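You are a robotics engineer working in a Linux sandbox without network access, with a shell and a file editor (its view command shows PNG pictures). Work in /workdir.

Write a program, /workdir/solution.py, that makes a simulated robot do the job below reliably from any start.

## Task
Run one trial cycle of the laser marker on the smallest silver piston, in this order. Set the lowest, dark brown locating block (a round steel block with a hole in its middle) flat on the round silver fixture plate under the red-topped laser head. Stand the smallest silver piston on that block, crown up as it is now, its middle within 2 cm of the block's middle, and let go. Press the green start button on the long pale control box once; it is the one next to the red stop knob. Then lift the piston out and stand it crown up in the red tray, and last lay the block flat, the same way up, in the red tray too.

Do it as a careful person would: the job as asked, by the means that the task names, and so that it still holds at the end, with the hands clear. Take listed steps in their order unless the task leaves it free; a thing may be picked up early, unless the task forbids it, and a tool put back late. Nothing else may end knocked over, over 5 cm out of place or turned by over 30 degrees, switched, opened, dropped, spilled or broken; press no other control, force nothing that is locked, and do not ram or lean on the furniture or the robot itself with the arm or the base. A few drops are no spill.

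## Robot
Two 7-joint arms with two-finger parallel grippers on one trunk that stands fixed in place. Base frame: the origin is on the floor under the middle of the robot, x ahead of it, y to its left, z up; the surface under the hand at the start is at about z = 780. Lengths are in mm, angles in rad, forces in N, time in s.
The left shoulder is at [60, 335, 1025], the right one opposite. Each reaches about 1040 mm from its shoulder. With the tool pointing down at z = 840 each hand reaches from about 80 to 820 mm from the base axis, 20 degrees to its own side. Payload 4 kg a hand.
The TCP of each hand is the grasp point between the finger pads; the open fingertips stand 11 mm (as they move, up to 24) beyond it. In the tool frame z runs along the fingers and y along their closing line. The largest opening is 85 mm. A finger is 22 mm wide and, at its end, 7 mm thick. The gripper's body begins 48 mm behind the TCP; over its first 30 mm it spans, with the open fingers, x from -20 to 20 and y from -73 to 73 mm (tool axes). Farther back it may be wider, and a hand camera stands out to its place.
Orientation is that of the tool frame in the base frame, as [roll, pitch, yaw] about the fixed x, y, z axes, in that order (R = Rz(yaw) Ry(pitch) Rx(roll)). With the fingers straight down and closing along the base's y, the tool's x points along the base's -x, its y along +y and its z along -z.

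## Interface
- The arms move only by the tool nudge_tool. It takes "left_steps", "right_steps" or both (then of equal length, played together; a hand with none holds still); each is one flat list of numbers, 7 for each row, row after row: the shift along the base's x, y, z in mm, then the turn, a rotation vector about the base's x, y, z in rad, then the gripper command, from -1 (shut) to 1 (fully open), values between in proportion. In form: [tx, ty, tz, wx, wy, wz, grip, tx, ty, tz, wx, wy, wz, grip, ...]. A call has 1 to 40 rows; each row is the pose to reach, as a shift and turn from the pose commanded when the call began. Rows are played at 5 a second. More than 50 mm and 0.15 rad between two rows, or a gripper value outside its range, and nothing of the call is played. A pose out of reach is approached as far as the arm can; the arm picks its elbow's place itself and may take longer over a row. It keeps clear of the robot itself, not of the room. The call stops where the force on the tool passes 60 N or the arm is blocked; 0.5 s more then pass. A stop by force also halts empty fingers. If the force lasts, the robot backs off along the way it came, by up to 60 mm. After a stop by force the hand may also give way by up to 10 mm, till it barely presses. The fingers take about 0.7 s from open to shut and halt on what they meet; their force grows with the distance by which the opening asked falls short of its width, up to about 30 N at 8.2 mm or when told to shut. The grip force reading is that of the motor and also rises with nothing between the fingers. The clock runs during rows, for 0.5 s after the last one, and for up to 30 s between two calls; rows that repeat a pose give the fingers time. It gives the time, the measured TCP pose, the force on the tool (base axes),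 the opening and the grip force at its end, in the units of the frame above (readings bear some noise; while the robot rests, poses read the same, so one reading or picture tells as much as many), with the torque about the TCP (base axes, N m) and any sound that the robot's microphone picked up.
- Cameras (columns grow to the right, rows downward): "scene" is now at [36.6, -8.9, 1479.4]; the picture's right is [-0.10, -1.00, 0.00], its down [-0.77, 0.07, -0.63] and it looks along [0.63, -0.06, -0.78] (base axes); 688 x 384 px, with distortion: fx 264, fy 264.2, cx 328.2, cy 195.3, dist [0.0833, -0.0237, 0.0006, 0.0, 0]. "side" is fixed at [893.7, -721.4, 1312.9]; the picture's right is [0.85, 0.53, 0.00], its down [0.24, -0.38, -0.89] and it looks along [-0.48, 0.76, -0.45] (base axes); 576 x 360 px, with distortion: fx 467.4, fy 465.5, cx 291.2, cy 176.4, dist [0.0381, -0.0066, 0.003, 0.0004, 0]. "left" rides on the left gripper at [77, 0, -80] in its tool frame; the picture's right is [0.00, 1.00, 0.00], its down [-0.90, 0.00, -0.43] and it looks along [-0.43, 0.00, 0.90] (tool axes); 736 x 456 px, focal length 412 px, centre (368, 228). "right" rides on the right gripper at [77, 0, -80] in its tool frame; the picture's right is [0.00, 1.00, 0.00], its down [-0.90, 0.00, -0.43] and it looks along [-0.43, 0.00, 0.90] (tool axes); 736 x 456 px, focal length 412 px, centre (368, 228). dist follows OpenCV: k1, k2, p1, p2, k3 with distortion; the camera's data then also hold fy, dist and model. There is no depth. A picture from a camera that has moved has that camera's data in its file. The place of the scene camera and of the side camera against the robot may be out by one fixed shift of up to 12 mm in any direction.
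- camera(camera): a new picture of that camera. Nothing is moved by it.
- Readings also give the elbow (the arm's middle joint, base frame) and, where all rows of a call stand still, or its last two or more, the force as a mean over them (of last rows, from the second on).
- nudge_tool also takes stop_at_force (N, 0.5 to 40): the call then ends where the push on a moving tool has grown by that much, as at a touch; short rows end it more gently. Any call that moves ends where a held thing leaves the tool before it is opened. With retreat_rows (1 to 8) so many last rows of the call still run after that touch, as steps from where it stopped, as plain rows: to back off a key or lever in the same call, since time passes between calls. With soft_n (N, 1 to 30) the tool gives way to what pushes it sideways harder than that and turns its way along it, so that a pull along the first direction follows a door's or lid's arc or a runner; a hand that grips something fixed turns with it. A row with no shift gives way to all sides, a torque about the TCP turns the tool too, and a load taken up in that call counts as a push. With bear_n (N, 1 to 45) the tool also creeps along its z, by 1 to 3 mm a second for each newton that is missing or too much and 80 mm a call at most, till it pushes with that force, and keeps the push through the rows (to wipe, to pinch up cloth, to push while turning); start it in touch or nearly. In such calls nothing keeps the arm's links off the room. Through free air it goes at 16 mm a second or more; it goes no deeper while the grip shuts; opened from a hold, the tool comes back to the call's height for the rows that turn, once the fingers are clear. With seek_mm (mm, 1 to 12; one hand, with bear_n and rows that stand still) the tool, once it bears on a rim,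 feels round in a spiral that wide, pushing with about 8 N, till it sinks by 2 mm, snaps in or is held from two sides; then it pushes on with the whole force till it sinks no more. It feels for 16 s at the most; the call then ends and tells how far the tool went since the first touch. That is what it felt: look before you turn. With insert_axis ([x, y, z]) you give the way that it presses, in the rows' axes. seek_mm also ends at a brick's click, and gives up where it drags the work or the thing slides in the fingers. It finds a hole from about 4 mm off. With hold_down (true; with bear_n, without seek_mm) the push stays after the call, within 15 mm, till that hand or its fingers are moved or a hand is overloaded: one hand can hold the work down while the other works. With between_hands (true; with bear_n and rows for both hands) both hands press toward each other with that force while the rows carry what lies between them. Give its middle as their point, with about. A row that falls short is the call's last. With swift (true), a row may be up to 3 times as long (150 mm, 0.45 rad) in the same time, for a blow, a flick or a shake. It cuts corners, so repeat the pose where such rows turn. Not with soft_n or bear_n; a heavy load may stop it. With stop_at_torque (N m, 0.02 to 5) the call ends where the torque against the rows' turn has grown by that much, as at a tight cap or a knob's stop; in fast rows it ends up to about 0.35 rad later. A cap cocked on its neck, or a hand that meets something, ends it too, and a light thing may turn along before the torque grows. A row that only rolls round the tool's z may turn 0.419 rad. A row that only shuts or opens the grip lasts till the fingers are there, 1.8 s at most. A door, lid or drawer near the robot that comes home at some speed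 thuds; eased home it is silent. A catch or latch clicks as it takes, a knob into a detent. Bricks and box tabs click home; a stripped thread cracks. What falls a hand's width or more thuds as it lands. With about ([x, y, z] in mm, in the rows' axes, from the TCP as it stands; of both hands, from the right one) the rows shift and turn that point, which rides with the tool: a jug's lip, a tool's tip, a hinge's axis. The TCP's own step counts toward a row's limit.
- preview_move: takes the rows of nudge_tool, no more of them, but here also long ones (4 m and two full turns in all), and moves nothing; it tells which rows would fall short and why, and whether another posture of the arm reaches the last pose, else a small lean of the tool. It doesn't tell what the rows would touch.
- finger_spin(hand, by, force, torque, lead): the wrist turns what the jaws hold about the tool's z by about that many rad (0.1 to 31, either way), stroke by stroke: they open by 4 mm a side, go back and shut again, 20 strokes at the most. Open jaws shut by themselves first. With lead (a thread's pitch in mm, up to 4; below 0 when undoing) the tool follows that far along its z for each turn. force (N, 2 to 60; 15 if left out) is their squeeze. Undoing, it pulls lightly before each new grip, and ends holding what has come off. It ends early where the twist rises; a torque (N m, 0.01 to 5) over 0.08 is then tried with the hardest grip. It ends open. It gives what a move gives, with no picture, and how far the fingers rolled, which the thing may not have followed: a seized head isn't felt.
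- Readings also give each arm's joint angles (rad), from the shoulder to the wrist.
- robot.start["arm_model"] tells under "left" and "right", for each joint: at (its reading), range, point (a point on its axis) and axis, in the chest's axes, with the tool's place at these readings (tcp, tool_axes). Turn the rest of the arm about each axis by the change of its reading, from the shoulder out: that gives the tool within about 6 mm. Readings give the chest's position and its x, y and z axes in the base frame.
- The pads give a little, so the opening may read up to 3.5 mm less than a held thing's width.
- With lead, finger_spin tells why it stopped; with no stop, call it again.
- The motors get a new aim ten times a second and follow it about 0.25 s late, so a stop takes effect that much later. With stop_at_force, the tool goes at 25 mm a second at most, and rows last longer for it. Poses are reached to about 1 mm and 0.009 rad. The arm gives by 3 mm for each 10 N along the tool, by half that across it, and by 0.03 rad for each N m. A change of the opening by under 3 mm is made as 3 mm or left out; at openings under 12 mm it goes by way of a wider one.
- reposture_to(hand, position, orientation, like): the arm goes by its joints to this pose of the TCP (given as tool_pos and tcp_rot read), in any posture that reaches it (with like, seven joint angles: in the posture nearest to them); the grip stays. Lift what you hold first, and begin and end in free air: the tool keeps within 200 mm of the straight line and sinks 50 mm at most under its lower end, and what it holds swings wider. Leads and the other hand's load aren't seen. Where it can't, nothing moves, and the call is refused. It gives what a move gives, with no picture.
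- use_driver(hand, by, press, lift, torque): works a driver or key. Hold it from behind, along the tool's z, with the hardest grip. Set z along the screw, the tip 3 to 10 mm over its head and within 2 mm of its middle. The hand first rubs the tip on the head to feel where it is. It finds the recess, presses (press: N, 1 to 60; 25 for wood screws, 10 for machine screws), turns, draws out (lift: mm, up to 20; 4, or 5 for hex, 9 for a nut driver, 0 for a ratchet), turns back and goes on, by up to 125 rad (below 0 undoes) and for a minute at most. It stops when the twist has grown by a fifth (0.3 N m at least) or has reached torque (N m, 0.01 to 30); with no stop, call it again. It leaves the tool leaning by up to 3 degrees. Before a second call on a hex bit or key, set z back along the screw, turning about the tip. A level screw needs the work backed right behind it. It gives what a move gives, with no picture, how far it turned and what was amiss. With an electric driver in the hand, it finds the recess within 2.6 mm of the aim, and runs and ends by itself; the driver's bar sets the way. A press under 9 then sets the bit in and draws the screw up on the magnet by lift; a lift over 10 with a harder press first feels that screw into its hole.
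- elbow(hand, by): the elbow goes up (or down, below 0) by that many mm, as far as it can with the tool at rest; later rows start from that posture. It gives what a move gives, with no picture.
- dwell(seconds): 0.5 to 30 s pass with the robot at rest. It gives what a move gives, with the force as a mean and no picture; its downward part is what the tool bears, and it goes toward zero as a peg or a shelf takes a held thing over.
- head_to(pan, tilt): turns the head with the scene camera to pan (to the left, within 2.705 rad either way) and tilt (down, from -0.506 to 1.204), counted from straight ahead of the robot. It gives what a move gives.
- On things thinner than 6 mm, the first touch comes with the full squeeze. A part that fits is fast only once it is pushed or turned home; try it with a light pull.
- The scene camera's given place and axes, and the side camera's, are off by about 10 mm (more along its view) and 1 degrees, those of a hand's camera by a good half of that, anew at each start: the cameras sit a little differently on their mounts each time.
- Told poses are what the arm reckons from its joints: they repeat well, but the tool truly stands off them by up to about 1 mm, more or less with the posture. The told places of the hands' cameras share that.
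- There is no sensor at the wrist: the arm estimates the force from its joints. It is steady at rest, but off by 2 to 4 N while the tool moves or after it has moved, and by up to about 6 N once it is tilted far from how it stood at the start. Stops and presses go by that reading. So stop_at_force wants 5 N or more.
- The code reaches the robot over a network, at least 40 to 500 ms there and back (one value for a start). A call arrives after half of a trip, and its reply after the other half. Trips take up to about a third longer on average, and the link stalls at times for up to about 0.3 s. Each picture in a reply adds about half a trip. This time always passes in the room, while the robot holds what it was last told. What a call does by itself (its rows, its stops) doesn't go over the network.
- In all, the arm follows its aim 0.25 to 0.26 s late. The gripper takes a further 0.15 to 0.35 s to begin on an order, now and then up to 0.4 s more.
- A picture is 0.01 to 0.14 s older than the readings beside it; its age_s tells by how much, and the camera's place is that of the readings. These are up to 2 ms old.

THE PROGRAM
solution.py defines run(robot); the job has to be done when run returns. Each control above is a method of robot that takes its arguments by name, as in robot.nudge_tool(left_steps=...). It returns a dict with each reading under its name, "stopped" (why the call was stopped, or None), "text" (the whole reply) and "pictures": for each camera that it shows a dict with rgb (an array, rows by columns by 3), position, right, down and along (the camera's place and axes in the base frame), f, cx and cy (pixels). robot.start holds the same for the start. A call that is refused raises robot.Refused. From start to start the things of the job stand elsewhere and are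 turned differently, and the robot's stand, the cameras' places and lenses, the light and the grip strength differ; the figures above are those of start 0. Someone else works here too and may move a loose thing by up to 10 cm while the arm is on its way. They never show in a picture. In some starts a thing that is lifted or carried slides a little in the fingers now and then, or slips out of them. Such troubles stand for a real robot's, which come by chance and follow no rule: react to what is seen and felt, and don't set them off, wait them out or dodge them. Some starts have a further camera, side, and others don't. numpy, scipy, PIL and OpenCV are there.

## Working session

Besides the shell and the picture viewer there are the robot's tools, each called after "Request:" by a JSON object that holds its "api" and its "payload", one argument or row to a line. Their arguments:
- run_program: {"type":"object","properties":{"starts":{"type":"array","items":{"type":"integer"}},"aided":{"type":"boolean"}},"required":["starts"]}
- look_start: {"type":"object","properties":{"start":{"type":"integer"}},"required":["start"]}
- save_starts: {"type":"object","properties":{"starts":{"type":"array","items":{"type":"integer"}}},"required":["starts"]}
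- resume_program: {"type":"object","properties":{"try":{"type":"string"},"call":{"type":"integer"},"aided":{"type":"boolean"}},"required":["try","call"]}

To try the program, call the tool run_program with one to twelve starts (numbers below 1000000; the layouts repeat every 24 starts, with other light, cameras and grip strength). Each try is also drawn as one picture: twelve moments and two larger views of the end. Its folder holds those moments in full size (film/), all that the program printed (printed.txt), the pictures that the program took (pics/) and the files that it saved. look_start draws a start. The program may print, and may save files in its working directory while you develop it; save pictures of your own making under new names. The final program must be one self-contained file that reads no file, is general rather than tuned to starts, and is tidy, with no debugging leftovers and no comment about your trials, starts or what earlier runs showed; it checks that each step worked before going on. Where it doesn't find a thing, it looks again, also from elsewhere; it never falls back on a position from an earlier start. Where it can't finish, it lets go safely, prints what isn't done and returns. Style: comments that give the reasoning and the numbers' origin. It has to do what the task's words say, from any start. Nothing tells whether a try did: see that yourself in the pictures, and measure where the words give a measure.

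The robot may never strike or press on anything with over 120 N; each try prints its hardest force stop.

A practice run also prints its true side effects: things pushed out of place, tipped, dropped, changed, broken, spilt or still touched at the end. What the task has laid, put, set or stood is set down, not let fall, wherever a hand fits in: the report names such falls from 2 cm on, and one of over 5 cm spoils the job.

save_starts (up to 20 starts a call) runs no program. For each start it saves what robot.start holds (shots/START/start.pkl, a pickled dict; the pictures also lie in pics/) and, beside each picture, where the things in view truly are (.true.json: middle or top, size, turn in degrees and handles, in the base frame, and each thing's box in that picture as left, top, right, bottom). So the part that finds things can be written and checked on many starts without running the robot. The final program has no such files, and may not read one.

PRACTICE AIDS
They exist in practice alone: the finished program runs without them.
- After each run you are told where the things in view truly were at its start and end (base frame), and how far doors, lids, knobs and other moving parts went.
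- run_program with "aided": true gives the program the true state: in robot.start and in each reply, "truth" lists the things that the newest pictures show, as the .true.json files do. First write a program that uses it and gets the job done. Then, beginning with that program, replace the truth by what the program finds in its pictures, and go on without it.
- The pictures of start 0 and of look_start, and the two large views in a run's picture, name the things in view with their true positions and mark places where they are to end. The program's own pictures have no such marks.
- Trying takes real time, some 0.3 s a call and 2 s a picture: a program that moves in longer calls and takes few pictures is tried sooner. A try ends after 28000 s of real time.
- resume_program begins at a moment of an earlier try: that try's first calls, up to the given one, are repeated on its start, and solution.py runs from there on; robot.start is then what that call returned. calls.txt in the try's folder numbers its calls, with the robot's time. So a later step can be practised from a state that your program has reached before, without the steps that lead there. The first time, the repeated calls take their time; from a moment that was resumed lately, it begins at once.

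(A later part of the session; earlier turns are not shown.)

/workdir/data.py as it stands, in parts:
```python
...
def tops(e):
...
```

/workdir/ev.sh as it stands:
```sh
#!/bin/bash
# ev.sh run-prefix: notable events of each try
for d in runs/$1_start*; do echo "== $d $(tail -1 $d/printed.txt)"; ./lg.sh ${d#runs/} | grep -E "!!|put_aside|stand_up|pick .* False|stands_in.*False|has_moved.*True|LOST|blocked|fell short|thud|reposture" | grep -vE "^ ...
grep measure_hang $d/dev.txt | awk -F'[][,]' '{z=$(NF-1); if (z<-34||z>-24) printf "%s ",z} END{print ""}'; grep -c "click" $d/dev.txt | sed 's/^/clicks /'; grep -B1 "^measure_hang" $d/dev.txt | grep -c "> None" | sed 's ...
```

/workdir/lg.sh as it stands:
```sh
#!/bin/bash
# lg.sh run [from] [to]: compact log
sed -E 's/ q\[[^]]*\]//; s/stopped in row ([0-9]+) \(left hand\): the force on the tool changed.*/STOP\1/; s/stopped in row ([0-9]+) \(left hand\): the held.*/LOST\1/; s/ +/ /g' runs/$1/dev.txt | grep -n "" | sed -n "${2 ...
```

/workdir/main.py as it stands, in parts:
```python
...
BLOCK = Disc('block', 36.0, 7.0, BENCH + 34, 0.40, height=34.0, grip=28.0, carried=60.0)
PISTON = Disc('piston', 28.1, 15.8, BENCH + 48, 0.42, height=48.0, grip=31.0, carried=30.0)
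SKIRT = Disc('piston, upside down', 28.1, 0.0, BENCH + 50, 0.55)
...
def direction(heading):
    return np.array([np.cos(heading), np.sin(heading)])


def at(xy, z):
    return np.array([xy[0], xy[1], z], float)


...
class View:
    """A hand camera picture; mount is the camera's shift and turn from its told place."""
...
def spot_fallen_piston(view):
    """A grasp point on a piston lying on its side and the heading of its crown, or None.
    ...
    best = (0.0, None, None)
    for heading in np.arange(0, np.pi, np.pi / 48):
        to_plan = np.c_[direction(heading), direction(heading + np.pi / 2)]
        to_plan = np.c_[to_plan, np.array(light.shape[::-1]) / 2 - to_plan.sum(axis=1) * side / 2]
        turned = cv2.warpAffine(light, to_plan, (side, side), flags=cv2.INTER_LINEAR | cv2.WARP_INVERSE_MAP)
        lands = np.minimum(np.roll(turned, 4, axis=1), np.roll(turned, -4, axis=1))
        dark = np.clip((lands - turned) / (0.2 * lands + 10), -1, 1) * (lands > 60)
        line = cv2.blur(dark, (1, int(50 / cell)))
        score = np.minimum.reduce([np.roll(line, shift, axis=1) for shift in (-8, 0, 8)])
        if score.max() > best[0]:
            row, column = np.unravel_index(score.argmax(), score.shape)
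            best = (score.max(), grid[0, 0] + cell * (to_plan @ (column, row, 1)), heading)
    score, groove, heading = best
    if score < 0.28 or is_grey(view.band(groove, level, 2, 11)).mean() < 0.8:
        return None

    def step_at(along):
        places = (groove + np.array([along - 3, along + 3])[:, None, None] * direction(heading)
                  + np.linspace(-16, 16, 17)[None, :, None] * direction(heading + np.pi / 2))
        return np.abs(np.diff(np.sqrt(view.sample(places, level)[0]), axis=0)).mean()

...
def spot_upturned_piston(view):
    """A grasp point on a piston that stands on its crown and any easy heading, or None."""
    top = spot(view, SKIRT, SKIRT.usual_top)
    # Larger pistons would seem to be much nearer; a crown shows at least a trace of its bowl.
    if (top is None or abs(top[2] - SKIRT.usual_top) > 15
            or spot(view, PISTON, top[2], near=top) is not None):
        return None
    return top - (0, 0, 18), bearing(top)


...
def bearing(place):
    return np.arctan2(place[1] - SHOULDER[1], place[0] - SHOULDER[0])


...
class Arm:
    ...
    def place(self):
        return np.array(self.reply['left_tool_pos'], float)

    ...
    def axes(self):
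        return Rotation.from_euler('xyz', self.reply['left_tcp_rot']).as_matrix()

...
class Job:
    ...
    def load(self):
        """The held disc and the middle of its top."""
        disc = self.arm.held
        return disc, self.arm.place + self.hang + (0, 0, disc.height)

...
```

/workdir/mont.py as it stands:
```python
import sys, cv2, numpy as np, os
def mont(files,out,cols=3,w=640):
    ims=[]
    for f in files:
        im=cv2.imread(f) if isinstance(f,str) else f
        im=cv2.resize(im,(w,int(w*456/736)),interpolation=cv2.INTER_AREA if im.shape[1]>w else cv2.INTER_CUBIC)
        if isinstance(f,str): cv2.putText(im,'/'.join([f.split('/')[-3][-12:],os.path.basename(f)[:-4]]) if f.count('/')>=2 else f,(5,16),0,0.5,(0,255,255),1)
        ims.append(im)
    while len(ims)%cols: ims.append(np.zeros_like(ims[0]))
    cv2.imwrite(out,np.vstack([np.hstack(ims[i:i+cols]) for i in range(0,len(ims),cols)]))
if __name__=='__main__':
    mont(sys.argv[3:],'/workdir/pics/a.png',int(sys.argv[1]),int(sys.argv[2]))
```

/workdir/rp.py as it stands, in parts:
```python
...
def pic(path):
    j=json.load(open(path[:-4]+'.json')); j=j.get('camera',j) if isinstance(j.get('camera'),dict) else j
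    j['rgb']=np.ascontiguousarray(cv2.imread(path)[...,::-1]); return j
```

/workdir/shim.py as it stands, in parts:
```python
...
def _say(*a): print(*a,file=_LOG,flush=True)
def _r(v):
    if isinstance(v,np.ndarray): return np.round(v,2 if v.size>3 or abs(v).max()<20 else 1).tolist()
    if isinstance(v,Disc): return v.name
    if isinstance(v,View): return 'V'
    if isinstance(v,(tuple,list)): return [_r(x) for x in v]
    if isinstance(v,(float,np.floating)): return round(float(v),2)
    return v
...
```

View /workdir/runs/011_start34/film.png

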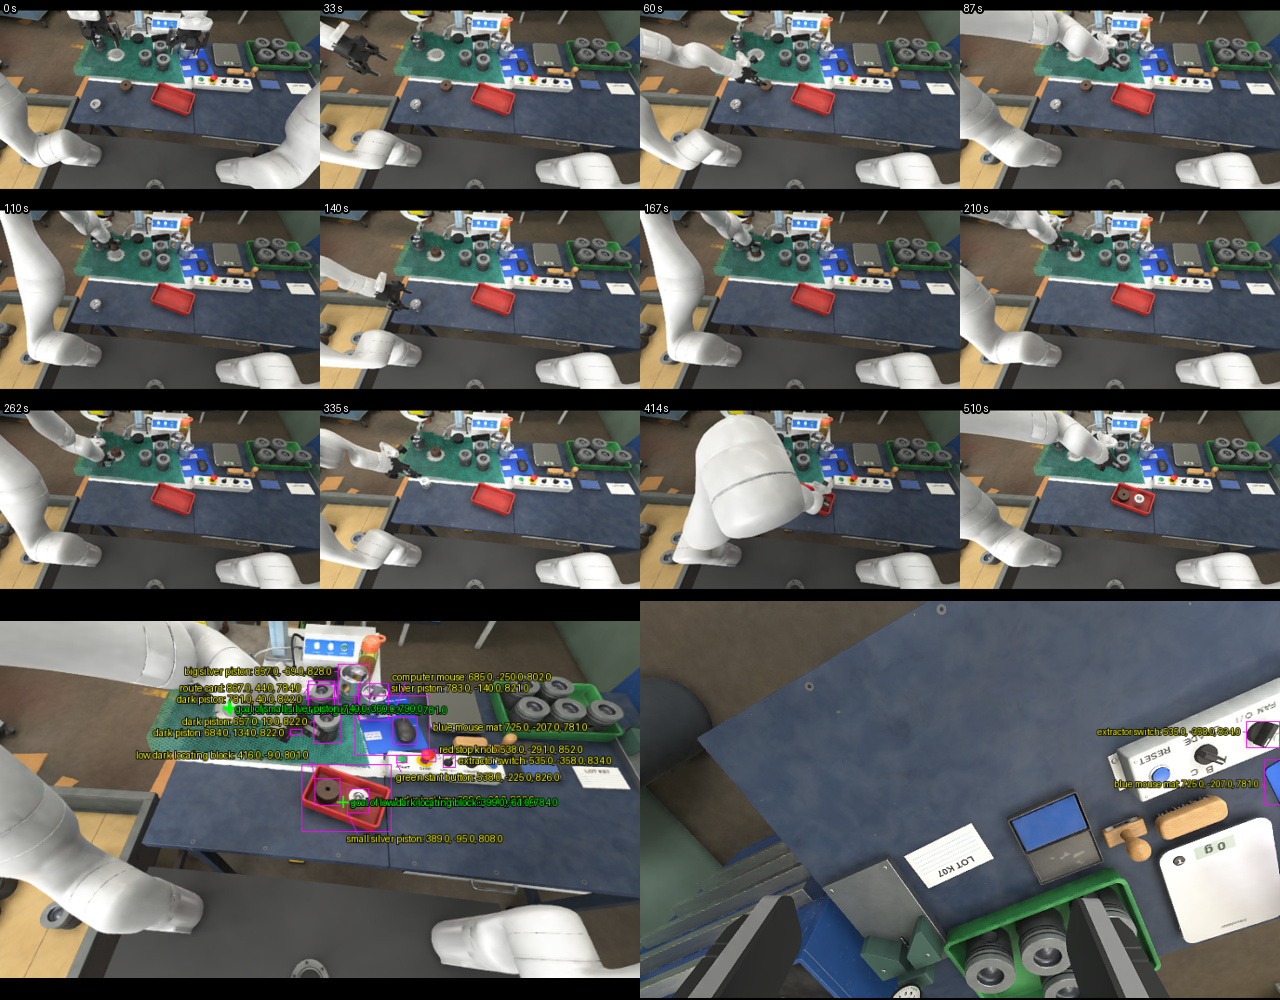

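```bash
cd /workdir && cat rp.py; ls runs/011_start34/pics/*_left.png | sed -n '50,60p'; F=$(ls runs/011_start34/pics/*_left.png | grep -v /000_ | sed -n '50p;52p;56p;58p'); python mont.py 2 640 $F
```

```text
import json,cv2,numpy as np,glob,pickle
def pic(path):
    j=json.load(open(path[:-4]+'.json')); j=j.get('camera',j) if isinstance(j.get('camera'),dict) else j
    j['rgb']=np.ascontiguousarray(cv2.imread(path)[...,::-1]); return j
runs/011_start34/pics/172_left.png
runs/011_start34/pics/184_left.png
runs/011_start34/pics/186_left.png
runs/011_start34/pics/188_left.png
runs/011_start34/pics/190_left.png
runs/011_start34/pics/193_left.png
runs/011_start34/pics/195_left.png
runs/011_start34/pics/197_left.png
runs/011_start34/pics/210_left.png
runs/011_start34/pics/226_left.png
runs/011_start34/pics/242_left.png
```

View /workdir/pics/a.png

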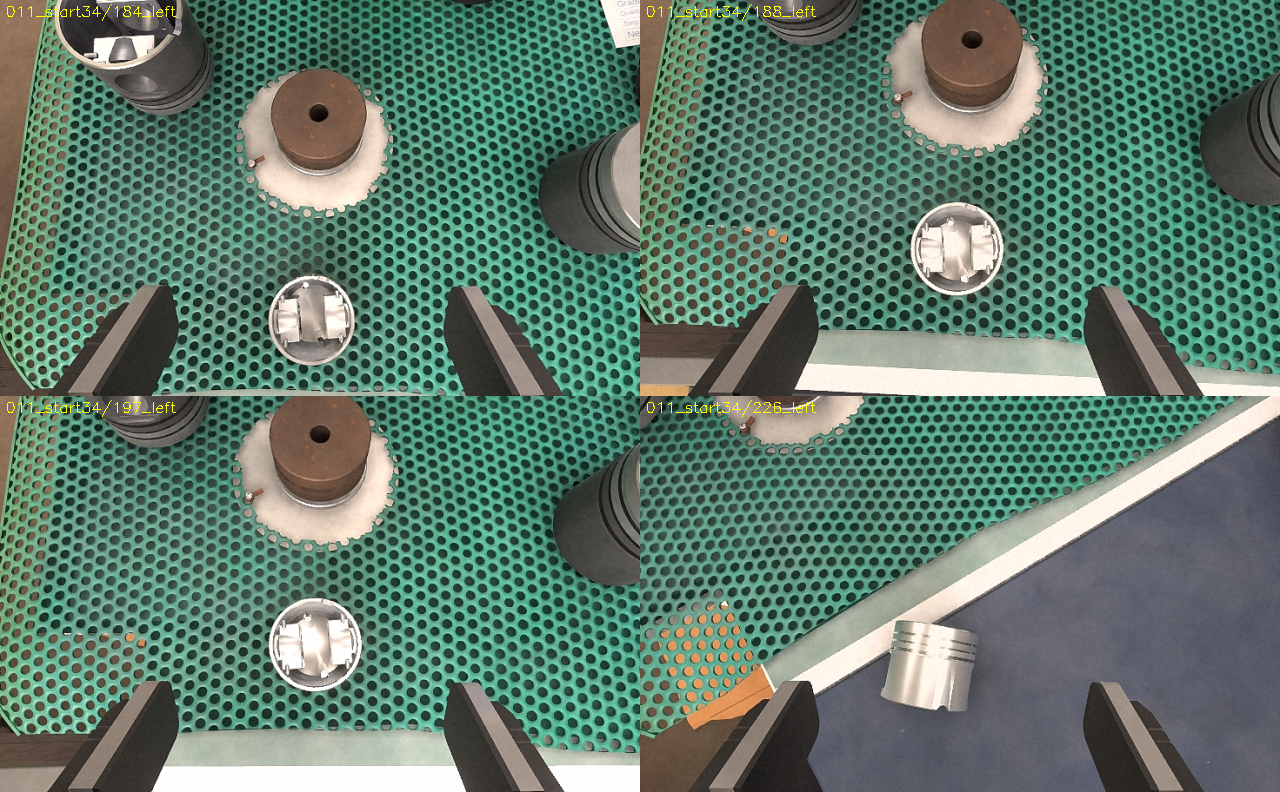

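```bash
cd /workdir && python - <<'E'
s=open('main.py').read()
def rep(a,b):
    global s
    assert s.count(a)==1,(s.count(a),a)
    s=s.replace(a,b)
rep('''        score = np.minimum.reduce([np.roll(line, shift, axis=1) for shift in (-8, 0, 8)])
''','''        score = np.minimum.reduce([np.roll(line, shift, axis=1) for shift in (-8, 0, 8)])
        # Seen at a slant of over 24 degrees, the grooves of a standing piston look the same.
        off_plumb = (grid[0, 0] + cell * to_plan[:, 2] - view.place[:2]) @ direction(heading)
        score[:, np.abs(off_plumb + cell * np.arange(side)) > 0.45 * (view.place[2] - level)] = 0
''')
rep('''    return top - (0, 0, 18), bearing(top)''','''    return at(top, SKIRT.usual_top - 18), bearing(top)''')
open('main.py','w').write(s)
E
cat > t7.py <<'E'
import sys,glob,numpy as np,cv2
from multiprocessing import Pool
from rp import pic
import main as M, main_v2 as O
cv2.setNumThreads(1)
def f(p):
    P=pic(p); v=M.View(P,np.zeros(6)); o=O.View(P,np.zeros(6))
    if v.axes[2][2]>-0.9: return p,None,None,None
    return p,O.spot_fallen_piston(o),M.spot_fallen_piston(v),M.spot_upturned_piston(v)
fs=[p for g in sys.argv[1:] for p in sorted(glob.glob(g+'/pics/*_left.png')) if '/000_' not in p]
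r=lambda x: None if x is None else (np.round(x[0]).tolist(),round(float(x[1]),2))
with Pool() as P:
    for p,a,b,c in P.imap(f,fs):
        if a or b or c: print(p[5:],r(a),r(b),r(c),flush=True)
print(len(fs))
E
nproc; time OMP_NUM_THREADS=1 python t7.py 'runs/011_*' runs/010_start31 runs/008_start3 runs/006_start3
```

```text
2
011_start34/pics/017_left.png ([622.0, 32.0, 810.0], 5.69) None None
011_start34/pics/037_left.png ([666.0, 169.0, 810.0], 5.24) None None
011_start34/pics/047_left.png ([654.0, 168.0, 810.0], 5.56) None None
011_start34/pics/075_left.png ([734.0, 449.0, 810.0], 0.2) None None
011_start34/pics/077_left.png ([747.0, 441.0, 810.0], 0.46) None None
011_start34/pics/093_left.png ([655.0, 169.0, 810.0], 5.56) None None
011_start34/pics/121_left.png ([739.0, 444.0, 810.0], 0.26) None None
011_start34/pics/123_left.png ([749.0, 439.0, 810.0], 0.52) None None
011_start34/pics/139_left.png ([646.0, 158.0, 810.0], 5.56) None None
011_start34/pics/162_left.png ([655.0, 169.0, 810.0], 5.56) None None
011_start34/pics/184_left.png ([656.0, 169.0, 810.0], 5.5) None ([593.0, 362.0, 812.0], 0.05)
011_start34/pics/188_left.png ([734.0, 458.0, 810.0], 0.13) None ([593.0, 362.0, 812.0], 0.05)
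011_start34/pics/195_left.png None None ([593.0, 362.0, 812.0], 0.05)
011_start34/pics/197_left.png None None ([593.0, 362.0, 812.0], 0.05)
011_start34/pics/210_left.png None None ([470.0, 359.0, 812.0], 0.06)
011_start34/pics/226_left.png ([470.0, 372.0, 810.0], 5.56) ([470.0, 372.0, 810.0], 5.56) None
011_start34/pics/329_left.png ([657.0, 169.0, 810.0], 5.5) None None
011_start38/pics/125_left.png ([743.0, 386.0, 810.0], 0.39) None None
011_start38/pics/127_left.png ([748.0, 385.0, 810.0], 0.46) None None
011_start38/pics/181_left.png ([757.0, 380.0, 810.0], 0.65) None None
011_start38/pics/183_left.png ([738.0, 391.0, 810.0], 0.26) None None
011_start39/pics/024_left.png ([634.0, -69.0, 810.0], 5.56) None None
011_start39/pics/090_left.png ([752.0, 355.0, 810.0], 0.2) None None
011_start40/pics/083_left.png ([759.0, 330.0, 810.0], 0.72) None None
011_start40/pics/126_left.png ([747.0, 345.0, 810.0], 3.34) None None
011_start40/pics/189_left.png ([739.0, 345.0, 810.0], 0.26) None None
011_start42/pics/123_left.png ([739.0, 443.0, 810.0], 0.33) None None
010_start31/pics/025_left.png ([657.0, 113.0, 810.0], 5.5) None None
010_start31/pics/086_left.png ([741.0, 398.0, 810.0], 0.26) None None
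010_start31/pics/088_left.png ([747.0, 394.0, 810.0], 0.39) None None
010_start31/pics/130_left.png ([745.0, 394.0, 810.0], 0.33) None None
010_start31/pics/180_left.png ([735.0, 406.0, 810.0], 0.07) None None
010_start31/pics/193_left.png ([445.0, 200.0, 810.0], 3.14) ([445.0, 200.0, 810.0], 3.14) None
010_start31/pics/195_left.png ([448.0, 196.0, 810.0], 3.14) ([448.0, 196.0, 810.0], 3.14) None
008_start3/pics/096_left.png ([484.0, 231.0, 810.0], 0.98) ([484.0, 231.0, 810.0], 0.98) None
008_start3/pics/135_left.png ([749.0, 355.0, 810.0], 0.26) None None
008_start3/pics/185_left.png ([750.0, 355.0, 810.0], 0.26) None None
008_start3/pics/234_left.png None None ([587.0, 271.0, 812.0], -0.12)
008_start3/pics/236_left.png None None ([587.0, 271.0, 812.0], -0.12)
008_start3/pics/238_left.png None None ([587.0, 271.0, 812.0], -0.12)
008_start3/pics/242_left.png None None ([589.0, 270.0, 812.0], -0.12)
006_start3/pics/061_left.png ([757.0, 347.0, 810.0], 0.52) None None
006_start3/pics/108_left.png ([752.0, 352.0, 810.0], 0.33) None None
006_start3/pics/161_left.png ([445.0, 51.0, 810.0], 3.73) ([445.0, 51.0, 810.0], 3.73) None
006_start3/pics/163_left.png ([445.0, 51.0, 810.0], 3.73) ([445.0, 51.0, 810.0], 3.73) None
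006_start3/pics/166_left.png ([445.0, 52.0, 810.0], 3.73) ([445.0, 52.0, 810.0], 3.73) None
006_start3/pics/168_left.png ([444.0, 52.0, 810.0], 3.73) ([444.0, 52.0, 810.0], 3.73) None
006_start3/pics/170_left.png ([446.0, 50.0, 810.0], 3.73) ([446.0, 50.0, 810.0], 3.73) None
006_start3/pics/226_left.png ([440.0, 54.0, 810.0], 3.6) ([440.0, 54.0, 810.0], 3.6) None
006_start3/pics/231_left.png ([428.0, 69.0, 810.0], 3.93) ([428.0, 69.0, 810.0], 3.93) None
835
real	5m42.630s
user	11m2.400s
sys	0m12.974s
```

```bash
cd /workdir && cat > t8.py <<'E'
import re,glob,sys,numpy as np
for d in sorted(glob.glob(sys.argv[1])):
    try: L=open(d+'/dev.txt').read().split('\n')
    except: continue
    out=[]
    for n in ('block','piston'):
        P=[]
        for l in L:
            if l.startswith(f"pick ['{n}']") and 'True' in l: break
            m=re.match(rf"spot \['V', '{n}'.*-> (\[.*\])",l)
            if m: P.append(eval(m.group(1)))
        P=np.array(P)
        if len(P): out.append((n,np.round(np.linalg.norm(P[:,:2]-P[-1,:2],axis=1).max())))
    print(d,out)
E
python t8.py 'runs/0*'; ls runs; cat runs/011_start34/calls.txt | head -5; ls runs/011_start34
```

```text
runs/006_start3 [('block', np.float64(6.0)), ('piston', np.float64(3.0))]
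runs/007_start3 [('block', np.float64(0.0)), ('piston', np.float64(0.0))]
runs/008_start24 [('block', np.float64(6.0)), ('piston', np.float64(6.0))]
runs/008_start25 [('block', np.float64(4.0)), ('piston', np.float64(5.0))]
runs/008_start26 [('block', np.float64(13.0)), ('piston', np.float64(12.0))]
runs/008_start3 [('block', np.float64(6.0)), ('piston', np.float64(3.0))]
runs/009_start27 [('block', np.float64(3.0)), ('piston', np.float64(5.0))]
runs/009_start28 [('block', np.float64(7.0)), ('piston', np.float64(7.0))]
runs/009_start29 [('block', np.float64(4.0)), ('piston', np.float64(6.0))]
runs/009_start3 [('block', np.float64(5.0)), ('piston', np.float64(3.0))]
runs/010_start30 [('block', np.float64(5.0)), ('piston', np.float64(7.0))]
runs/010_start31 [('block', np.float64(3.0)), ('piston', np.float64(2.0))]
runs/010_start32 [('block', np.float64(3.0)), ('piston', np.float64(3.0))]
runs/010_start33 [('block', np.float64(5.0)), ('piston', np.float64(5.0))]
runs/010_start34 [('block', np.float64(5.0)), ('piston', np.float64(3.0))]
runs/010_start35 [('block', np.float64(2.0)), ('piston', np.float64(2.0))]
runs/010_start36 [('block', np.float64(4.0)), ('piston', np.float64(6.0))]
runs/010_start37 [('block', np.float64(4.0)), ('piston', np.float64(1.0))]
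runs/011_start34 [('block', np.float64(5.0)), ('piston', np.float64(3.0))]
runs/011_start38 [('block', np.float64(1.0)), ('piston', np.float64(1.0))]
runs/011_start39 [('block', np.float64(6.0)), ('piston', np.float64(7.0))]
runs/011_start40 [('block', np.float64(12.0)), ('piston', np.float64(7.0))]
runs/011_start41 [('block', np.float64(3.0)), ('piston', np.float64(4.0))]
runs/011_start42 [('block', np.float64(4.0)), ('piston', np.float64(2.0))]
003_start0
004_start0
004_start21
005_start1
005_start10
005_start11
005_start12
005_start2
005_start3
005_start4
005_start5
005_start6
005_start7
005_start8
005_start9
006_start3
007_start3
008_start24
008_start25
008_start26
008_start3
009_start27
009_start28
009_start29
009_start3
010_start30
010_start31
010_start32
010_start33
010_start34
010_start35
010_start36
010_start37
011_start34
011_start38
011_start39
011_start40
011_start41
011_start42
1 5.8 s nudge_tool
2 15.2 s reposture_to
3 17.0 s nudge_tool
4 17.2 s camera
5 24.2 s nudge_tool
calls.txt
dev.txt
film
film.png
pics
printed.txt
solution.py
```

```bash
cd /workdir && ls shots | tr '\n' ' '; ls shots/0 shots/0/pics; cat > t9.py <<'E'
import re,glob,sys,json,numpy as np
def truth(n):
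    T={}
    for f in glob.glob(f'shots/{n%24}/**/*.true.json',recursive=True):
        j=json.load(open(f)); j=j if isinstance(j,list) else j.get('things',j)
        for t in j:
            T[t['name']]=t.get('middle') or t.get('top')
    return T
for d in sorted(glob.glob(sys.argv[1])):
    try: L=open(d+'/dev.txt').read().split('\n')
    except: continue
    T=truth(int(d.split('start')[1])); out=[]
    for n,k in (('block','low dark locating block'),('piston','small silver piston')):
        P=[]
        for l in L:
            if l.startswith(f"pick ['{n}']") and 'True' in l: break
            m=re.match(rf"spot \['V', '{n}'.*-> (\[.*\])",l)
            if m: P.append(eval(m.group(1)))
        if P and k in T: out.append((n,round(float(np.hypot(*(np.array(P[-1][:2])-T[k][:2]))))))
    print(d,out)
E
python t9.py 'runs/0*'
```

```text
0 1 10 11 12 13 14 15 16 17 18 19 2 20 21 22 23 3 4 5 6 7 8 9 shots/0:
pics
start.pkl

shots/0/pics:
000_left.json
000_left.png
000_left.true.json
000_right.json
000_right.png
000_right.true.json
000_scene.json
000_scene.png
000_scene.true.json
000_side.json
000_side.png
000_side.true.jsonTraceback (most recent call last):
  File "/workdir/t9.py", line 19, in <module>
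    if P and k in T: out.append((n,round(float(np.hypot(*(np.array(P[-1][:2])-T[k][:2]))))))
                                                                              ~~~~^^^^
TypeError: 'NoneType' object is not subscriptable
```

```bash
cd /workdir && head -c 900 shots/0/pics/000_scene.true.json; sed -i "s/T\[t\['name'\]\]=t.get('middle') or t.get('top')/T[t['name']]=t.get('middle') or t.get('top') or t.get('centre') or T.get(t['name'])/" t9.py
```

```text
{"time_s": 0.0, "things": [{"name": "low dark locating block", "centre": [349.0, 178.0, 797.0], "size": [72.0, 72.0, 34.0], "yaw": 35.0, "tilt": 0, "foot_top_z": [780.0, 814.0], "box": [225, 256, 257, 288]}, {"name": "marking fixture", "top": [791.0, 306.0, 781.0], "size": [92.0, 92.0], "yaw": -90.0}, {"name": "small silver piston", "centre": [532.0, 183.0, 804.0], "size": [56.0, 56.0, 48.0], "yaw": -132.0, "tilt": 0, "foot_top_z": [780.0, 828.0], "box": [235, 200, 258, 224]}, {"name": "green start button", "centre": [588.0, -275.0, 826.0], "handles": [[588.0, -275.0, 830.0]], "moves": "slides", "axis": [0.0, 0.0, -1.0], "now": -0.0, "shut_open": [0.0, 2.0], "box": [389, 179, 399, 187]}, {"name": "reject tray", "top": [402.0, -247.0, 784.0], "size": [212.0, 122.0], "yaw": 175.0}, {"name": "red reject tray", "centre": [402.0, -247.0, 802.0], "size": [220.0, 130.0, 45.0], "yaw": 175.0, "ti
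```

```bash
cd /workdir && python t9.py 'runs/0*'
```

```text
runs/006_start3 [('block', 1), ('piston', 1)]
runs/007_start3 [('block', 455), ('piston', 92)]
runs/008_start24 [('block', 1), ('piston', 1)]
runs/008_start25 [('block', 0), ('piston', 1)]
runs/008_start26 [('block', 0), ('piston', 1)]
runs/008_start3 [('block', 1), ('piston', 1)]
runs/009_start27 [('block', 0), ('piston', 1)]
runs/009_start28 [('block', 1), ('piston', 1)]
runs/009_start29 [('block', 1), ('piston', 1)]
runs/009_start3 [('block', 1), ('piston', 1)]
runs/010_start30 [('block', 0), ('piston', 1)]
runs/010_start31 [('block', 2), ('piston', 2)]
runs/010_start32 [('block', 1), ('piston', 0)]
runs/010_start33 [('block', 1), ('piston', 0)]
runs/010_start34 [('block', 1), ('piston', 1)]
runs/010_start35 [('block', 1), ('piston', 1)]
runs/010_start36 [('block', 1), ('piston', 1)]
runs/010_start37 [('block', 1), ('piston', 0)]
runs/011_start34 [('block', 1), ('piston', 1)]
runs/011_start38 [('block', 0), ('piston', 0)]
runs/011_start39 [('block', 1), ('piston', 1)]
runs/011_start40 [('block', 1), ('piston', 1)]
runs/011_start41 [('block', 1), ('piston', 1)]
runs/011_start42 [('block', 0), ('piston', 1)]
```

```bash
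cd /workdir && cat > shim_move.py <<'E'

# ---- development: falsify remembered places, as if things had been moved
_rng=np.random.default_rng()
def _off(d):
    return d*direction(_rng.uniform(0,2*np.pi))
_prep=Job.prepare
def _p(j):
    global _rng
    _prep(j)
    _rng=np.random.default_rng(int(j.tops[BLOCK][0]))
    for d in (BLOCK,PISTON):
        for _ in range(50):
            t=j.tops[d]+at(_off(95),0)
            if 240<t[0]<560: break
        j.tops[d]=t; _say('## moved',d.name,_r(t))
Job.prepare=_p
_pick=Job.pick; _cnt={}
def _k(j,d):
    _cnt[d]=_cnt.get(d,0)+1
    if _cnt[d]==1:
        j.tops[d]=j.tops[d]+at(_off(40),0); _say('## moved late',d.name,_r(j.tops[d]))
    if j.pressed and ('t',d) not in _cnt:
        _cnt['t',d]=1; o=_off(90 if d is PISTON else 50); j.tray=j.tray+at(o,0); _say('## moved tray',_r(j.tray))
        if d is BLOCK: j.tops[PISTON]=j.tops[PISTON]+at(o,0)
    return _pick(j,d)
Job.pick=_k
E
cat main.py shim.py shim_move.py > solution.py; sed -i 's/grep -E "!!|/grep -E "##|!!|/' ev.sh
```

```text
(no output)
```

Request:
{"api": "run_program", "payload": {
  "starts": [43,44,45,46]
}}

```text
start 43: the program ran to its end; ended at 431 s after 357 calls; force stops 0; side effects: none; picture: runs/012_start43/film.png
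truly, at the start (base frame, mm): low dark locating block middle [288.0, 159.0, 797.0], turned 136.0 degrees; marking fixture top [741.0, 306.0, 781.0], turned -90.0 degrees; small silver piston middle [474.0, 279.0, 804.0], turned 99.0 degrees; green start button middle [538.0, -275.0, 826.0], slid to -0.0 (shut 0.0, open 2.0); reject tray top [293.0, -111.0, 784.0], turned -75.0 degrees; red reject tray middle [293.0, -111.0, 802.0], turned -75.0 degrees; dark piston middle [684.0, 84.0, 822.0], turned -75.0 degrees; red stop knob middle [538.0, -341.0, 852.0], slid to 0.0 (shut 0.0, open 7.0); dark piston middle [657.0, -37.0, 822.0], turned 28.0 degrees
truly, at the end (base frame, mm): low dark locating block middle [280.0, -70.0, 801.0], turned 168.0 degrees; marking fixture top [741.0, 306.0, 781.0], turned -90.0 degrees; small silver piston middle [303.0, -151.0, 808.0], turned -10.0 degrees; green start button middle [538.0, -275.0, 826.0], slid to -0.0 (shut 0.0, open 2.0); reject tray top [293.0, -111.0, 784.0], turned -75.0 degrees; dark piston middle [657.0, -37.0, 822.0], turned 28.0 degrees; dark piston middle [684.0, 84.0, 822.0], turned -75.0 degrees; red reject tray middle [293.0, -111.0, 802.0], turned -75.0 degrees; dark piston middle [781.0, -10.0, 822.0], turned 10.0 degrees; red stop knob middle [538.0, -341.0, 852.0], slid to 0.0 (shut 0.0, open 7.0); silver piston middle [783.0, -190.0, 821.0], turned -30.0 degrees; route card middle [866.0, -6.0, 784.0], its own corners [[822.0, 43.0, 784.0], [840.0, -67.0, 784.0], [911.0, -56.0, 784.0], [893.0, 55.0, 784.0]], 100% lying open
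truly, parts that move: green start button slides from 0 (shut) to 2 (open) mm: -0 at the start, -0 to 2.5 on the way, -0 at the end; red stop knob slides from 0 (shut) to 7 (open) mm: 0 at the start, 0 to 0 on the way, 0 at the end; laser head slides from 0 (shut) to 60 (open) mm: -0 at the start, -0 to -0 on the way, -0 at the end; extractor switch turns from -40 (shut) to 40 (open) degrees: 40 at the start, 40 to 40 on the way, 40 at the end; grade dial turns from -45 (shut) to 45 (open) degrees: -45 at the start, -45 to -45 on the way, -45 at the end; blue reset button slides from 0 (shut) to 2 (open) mm: -0 at the start, -0 to -0 on the way, -0 at the end; bench scale tare button slides from 0 (shut) to 2 (open) mm: -0 at the start, -0 to -0 on the way, -0 at the end; power button slides from 0 (shut) to 2 (open) mm: -0 at the start, -0 to -0 on the way, -0 at the end
The trial cycle is done.

start 44: the program ran to its end; ended at 460 s after 366 calls; force stops 0; side effects: none; picture: runs/012_start44/film.png
truly, at the start (base frame, mm): low dark locating block middle [434.0, 172.0, 797.0], turned -36.0 degrees; marking fixture top [741.0, 356.0, 781.0], turned -90.0 degrees; small silver piston middle [324.0, 211.0, 804.0], turned 150.0 degrees; green start button middle [538.0, -225.0, 826.0], slid to -0.0 (shut 0.0, open 2.0); reject tray top [296.0, -120.0, 784.0], turned 83.0 degrees; red stop knob middle [538.0, -291.0, 852.0], slid to 0.0 (shut 0.0, open 7.0); red reject tray middle [296.0, -120.0, 802.0], turned 83.0 degrees; extractor switch middle [535.0, -358.0, 834.0], turned to 40.0 degrees (shut -40.0, open 40.0); dark piston middle [684.0, 134.0, 822.0], turned -75.0 degrees; dark piston middle [657.0, 13.0, 822.0], turned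 28.0 degrees; grade dial middle [535.0, -422.0, 834.0], turned to -45.0 degrees (shut -45.0, open 45.0); computer mouse middle [685.0, -250.0, 802.0], turned -78.0 degrees
truly, at the end (base frame, mm): low dark locating block middle [300.0, -78.0, 801.0], turned 3.0 degrees; marking fixture top [741.0, 356.0, 781.0], turned -90.0 degrees; small silver piston middle [289.0, -176.0, 808.0], turned -144.0 degrees; green start button middle [538.0, -225.0, 826.0], slid to -0.0 (shut 0.0, open 2.0); reject tray top [296.0, -120.0, 784.0], turned 83.0 degrees; dark piston middle [657.0, 13.0, 822.0], turned 28.0 degrees; dark piston middle [684.0, 134.0, 822.0], turned -75.0 degrees; red reject tray middle [296.0, -120.0, 802.0], turned 83.0 degrees; dark piston middle [781.0, 40.0, 822.0], turned 10.0 degrees; red stop knob middle [538.0, -291.0, 852.0], slid to 0.0 (shut 0.0, open 7.0); silver piston middle [783.0, -140.0, 821.0], turned -30.0 degrees; computer mouse middle [685.0, -250.0, 802.0], turned -78.0 degrees; blue mouse mat middle [725.0, -207.0, 781.0], turned -78.0 degrees; big silver piston middle [857.0, -69.0, 828.0], turned -123.0 degrees; route card middle [867.0, 44.0, 784.0], its own corners [[822.0, 93.0, 784.0], [840.0, -17.0, 784.0], [911.0, -6.0, 784.0], [893.0, 105.0, 784.0]], 100% lying open; extractor switch middle [535.0, -358.0, 834.0], turned to 40.0 degrees (shut -40.0, open 40.0)
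truly, parts that move: green start button slides from 0 (shut) to 2 (open) mm: -0 at the start, -0 to 2.5 on the way, -0 at the end; red stop knob slides from 0 (shut) to 7 (open) mm: 0 at the start, 0 to 0 on the way, 0 at the end; extractor switch turns from -40 (shut) to 40 (open) degrees: 40 at the start, 40 to 40 on the way, 40 at the end; grade dial turns from -45 (shut) to 45 (open) degrees: -45 at the start, -45 to -45 on the way, -45 at the end; laser head slides from 0 (shut) to 60 (open) mm: -0 at the start, -0 to -0 on the way, -0 at the end; blue reset button slides from 0 (shut) to 2 (open) mm: -0 at the start, -0 to -0 on the way, -0 at the end; bench scale tare button slides from 0 (shut) to 2 (open) mm: -0 at the start, -0 to -0 on the way, -0 at the end; power button slides from 0 (shut) to 2 (open) mm: -0 at the start, -0 to -0 on the way, -0 at the end
The trial cycle is done.

start 45: the program ran to its end; ended at 605 s after 469 calls; force stops 0; side effects: none; picture: runs/012_start45/film.png
truly, at the start (base frame, mm): low dark locating block middle [272.0, 340.0, 797.0], turned -38.0 degrees; marking fixture top [741.0, 356.0, 781.0], turned -90.0 degrees; small silver piston middle [285.0, 173.0, 804.0], turned 180.0 degrees; green start button middle [538.0, -225.0, 826.0], slid to -0.0 (shut 0.0, open 2.0); reject tray top [296.0, -213.0, 784.0], turned 70.0 degrees; red stop knob middle [538.0, -291.0, 852.0], slid to 0.0 (shut 0.0, open 7.0); red reject tray middle [296.0, -213.0, 802.0], turned 70.0 degrees; extractor switch middle [535.0, -358.0, 834.0], turned to 40.0 degrees (shut -40.0, open 40.0); dark piston middle [657.0, 13.0, 822.0], turned 28.0 degrees; grade dial middle [535.0, -422.0, 834.0], turned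 to -45.0 degrees (shut -45.0, open 45.0); computer mouse middle [685.0, -250.0, 802.0], turned -78.0 degrees; blue mouse mat middle [725.0, -207.0, 781.0], turned -78.0 degrees; dark piston middle [684.0, 134.0, 822.0], turned -75.0 degrees; blue reset button middle [538.0, -481.0, 826.0], slid to -0.0 (shut 0.0, open 2.0)
truly, at the end (base frame, mm): low dark locating block middle [305.0, -191.0, 801.0], turned 21.0 degrees; marking fixture top [741.0, 356.0, 781.0], turned -90.0 degrees; small silver piston middle [278.0, -268.0, 808.0], turned -104.0 degrees; green start button middle [538.0, -225.0, 826.0], slid to -0.0 (shut 0.0, open 2.0); reject tray top [296.0, -213.0, 784.0], turned 70.0 degrees; dark piston middle [657.0, 13.0, 822.0], turned 28.0 degrees; dark piston middle [684.0, 134.0, 822.0], turned -75.0 degrees; dark piston middle [781.0, 40.0, 822.0], turned 10.0 degrees; red stop knob middle [538.0, -291.0, 852.0], slid to 0.0 (shut 0.0, open 7.0); red reject tray middle [296.0, -213.0, 802.0], turned 70.0 degrees; silver piston middle [783.0, -140.0, 821.0], turned -30.0 degrees; computer mouse middle [685.0, -250.0, 802.0], turned -78.0 degrees; blue mouse mat middle [725.0, -207.0, 781.0], turned -78.0 degrees; big silver piston middle [857.0, -69.0, 828.0], turned -123.0 degrees; route card middle [867.0, 44.0, 784.0], its own corners [[822.0, 93.0, 784.0], [840.0, -17.0, 784.0], [911.0, -6.0, 784.0], [893.0, 105.0, 784.0]], 100% lying open; extractor switch middle [535.0, -358.0, 834.0], turned to 40.0 degrees (shut -40.0, open 40.0)
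truly, parts that move: green start button slides from 0 (shut) to 2 (open) mm: -0 at the start, -0 to 2.5 on the way, -0 at the end; red stop knob slides from 0 (shut) to 7 (open) mm: 0 at the start, 0 to 0 on the way, 0 at the end; extractor switch turns from -40 (shut) to 40 (open) degrees: 40 at the start, 40 to 40 on the way, 40 at the end; grade dial turns from -45 (shut) to 45 (open) degrees: -45 at the start, -45 to -45 on the way, -45 at the end; blue reset button slides from 0 (shut) to 2 (open) mm: -0 at the start, -0 to -0 on the way, -0 at the end; laser head slides from 0 (shut) to 60 (open) mm: -0 at the start, -0 to -0 on the way, -0 at the end; bench scale tare button slides from 0 (shut) to 2 (open) mm: -0 at the start, -0 to -0 on the way, -0 at the end; keyboard drawer slides from 0 (shut) to 240 (open) mm: 0 at the start, 0 to 0 on the way, 0 at the end
The trial cycle is done.

start 46: the program ran to its end; ended at 2468 s after 2020 calls; force stops 0; side effects: none; picture: runs/012_start46/film.png
truly, at the start (base frame, mm): low dark locating block middle [430.0, 247.0, 797.0], turned -85.0 degrees; marking fixture top [741.0, 256.0, 781.0], turned -90.0 degrees; small silver piston middle [239.0, 154.0, 804.0], turned -12.0 degrees; green start button middle [538.0, -325.0, 826.0], slid to -0.0 (shut 0.0, open 2.0); reject tray top [305.0, -164.0, 784.0], turned 26.0 degrees; red reject tray middle [305.0, -164.0, 802.0], turned 26.0 degrees; dark piston middle [684.0, 34.0, 822.0], turned -75.0 degrees; dark piston middle [657.0, -87.0, 822.0], turned 28.0 degrees; red stop knob middle [538.0, -391.0, 852.0], slid to 0.0 (shut 0.0, open 7.0)
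truly, at the end (base frame, mm): low dark locating block middle [415.0, 52.0, 797.0], turned -101.0 degrees; marking fixture top [741.0, 256.0, 781.0], turned -90.0 degrees; small silver piston middle [273.0, -183.0, 808.0], turned 41.0 degrees; green start button middle [538.0, -325.0, 826.0], slid to -0.0 (shut 0.0, open 2.0); reject tray top [305.0, -164.0, 784.0], turned 26.0 degrees; dark piston middle [684.0, 34.0, 822.0], turned -75.0 degrees; dark piston middle [657.0, -87.0, 822.0], turned 28.0 degrees; red reject tray middle [305.0, -164.0, 802.0], turned 26.0 degrees; dark piston middle [781.0, -60.0, 822.0], turned 10.0 degrees; blue reset button middle [538.0, -581.0, 826.0], slid to -0.0 (shut 0.0, open 2.0); grade dial middle [535.0, -522.0, 834.0], turned to -45.0 degrees (shut -45.0, open 45.0)
truly, parts that move: green start button slides from 0 (shut) to 2 (open) mm: -0 at the start, -0 to 2.5 on the way, -0 at the end; red stop knob slides from 0 (shut) to 7 (open) mm: 0 at the start, 0 to 0 on the way, 0 at the end; blue reset button slides from 0 (shut) to 2 (open) mm: -0 at the start, -0 to -0 on the way, -0 at the end; grade dial turns from -45 (shut) to 45 (open) degrees: -45 at the start, -45 to -45 on the way, -45 at the end; laser head slides from 0 (shut) to 60 (open) mm: -0 at the start, -0 to -0 on the way, -0 at the end; extractor switch turns from -40 (shut) to 40 (open) degrees: 40 at the start, 40 to 40 on the way, 40 at the end; power button slides from 0 (shut) to 2 (open) mm: -0 at the start, -0 to -0 on the way, -0 at the end; bench scale tare button slides from 0 (shut) to 2 (open) mm: -0 at the start, -0 to -0 on the way, -0 at the end
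Stopped: too many tries
Not done: block to the tray
```

```bash
cd /workdir && ./ev.sh 012 | cut -c1-150 | head -90
```

```text
== runs/012_start43 The trial cycle is done.
77:## moved block [343.9, 82.6, 804.5]
78:## moved piston [452.9, 185.9, 826.7]
91:## moved late block [327.4, 160.9, 813.0]
95:pick ['block'] -> False 
224:## moved late piston [463.8, 240.5, 826.5]
228:pick ['piston'] -> False 
343:## moved tray [316.0, -198.6, 1.8]
426:tray_has_moved -> True 
427:!! transfer ['piston', 'tray'] Hindered 
462:put_aside [] -> None 
566:## moved tray [339.2, -128.6, 1.8]
604:tray_has_moved -> True 
605:!! transfer ['block', 'tray'] Hindered 
616:put_aside [] -> None 

clicks 1
unseen 0
== runs/012_start44 The trial cycle is done.
83:## moved block [467.7, 253.8, 806.2]
84:## moved piston [407.6, 162.8, 827.7]
100:## moved late block [395.4, 178.0, 811.0]
104:pick ['block'] -> False 
209:## moved late piston [350.7, 240.8, 828.4]
213:pick ['piston'] -> False 
338:## moved tray [260.0, -204.1, 1.5]
436:tray_has_moved -> True 
437:!! transfer ['piston', 'tray'] Hindered 
472:put_aside [] -> None 
581:## moved tray [346.2, -121.8, 1.5]
629:tray_has_moved -> True 
630:!! transfer ['block', 'tray'] Hindered 
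649:put_aside [] -> None 

clicks 1
unseen 0
== runs/012_start45 The trial cycle is done.
82:## moved block [274.6, 434.4, 810.4]
83:## moved piston [355.0, 108.4, 828.5]
96:## moved late block [301.0, 366.4, 811.1]
100:pick ['block'] -> False 
190:## moved late piston [310.9, 141.5, 828.6]
194:pick ['piston'] -> False 
324:## moved tray [314.7, -124.9, 1.2]
334:pick ['piston'] -> False 
335:stands_in ['piston', 'tray'] -> False 
451:tray_has_moved -> True 
452:!! transfer ['piston', 'tray'] Hindered 
491:put_aside [] -> None 
625:## moved tray [247.7, -228.6, 1.2]
663:tray_has_moved -> True 
664:!! transfer ['block', 'tray'] Hindered 
666:put_aside [] -> None 
736:!! set_down [[305.1, -189.4, 784.0], 82.0] Hindered 
737:!! transfer ['block', 'tray'] Hindered 
775:put_aside [] -> None 
837:!! set_down [[305.1, -189.4, 784.0], 82.0] Hindered 
838:!! transfer ['block', 'tray'] Hindered 
876:put_aside [] -> None 

clicks 1
unseen 0
== runs/012_start46 Not done: block to the tray
84:## moved block [366.7, 177.2, 825.0]
85:## moved piston [310.4, 90.7, 827.0]
98:## moved late block [461.2, 271.2, 812.6]
102:pick ['block'] -> False 
191:## moved late piston [214.4, 122.2, 826.8]
195:pick ['piston'] -> False 
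325:## moved tray [367.6, -229.9, 0.5]
383:tray_has_moved -> True 
384:!! transfer ['piston', 'tray'] Hindered 
386:put_aside [] -> None 
488:## moved tray [341.4, -130.4, 0.5]
526:tray_has_moved -> True 
527:!! transfer ['block', 'tray'] Hindered 
546:put_aside [] -> None 
631:!! set_down [[256.0, -190.1, 784.0], 82.0] Hindered 
632:!! transfer ['block', 'tray'] Hindered 
675:put_aside [] -> None 
752:!! set_down [[256.0, -190.1, 784.0], 82.0] Hindered 
753:!! transfer ['block', 'tray'] Hindered 
801:put_aside [] -> None 
888:!! set_down [[256.0, -190.1, 784.0], 82.0] Hindered 
889:!! transfer ['block', 'tray'] Hindered 
937:put_aside [] -> None 
1019:!! set_down [[256.0, -190.1, 784.0], 82.0] Hindered 
1020:!! transfer ['block', 'tray'] Hindered 
1063:put_aside [] -> None 
1150:!! set_down [[256.0, -190.1, 784.0], 82.0] Hindered 
```

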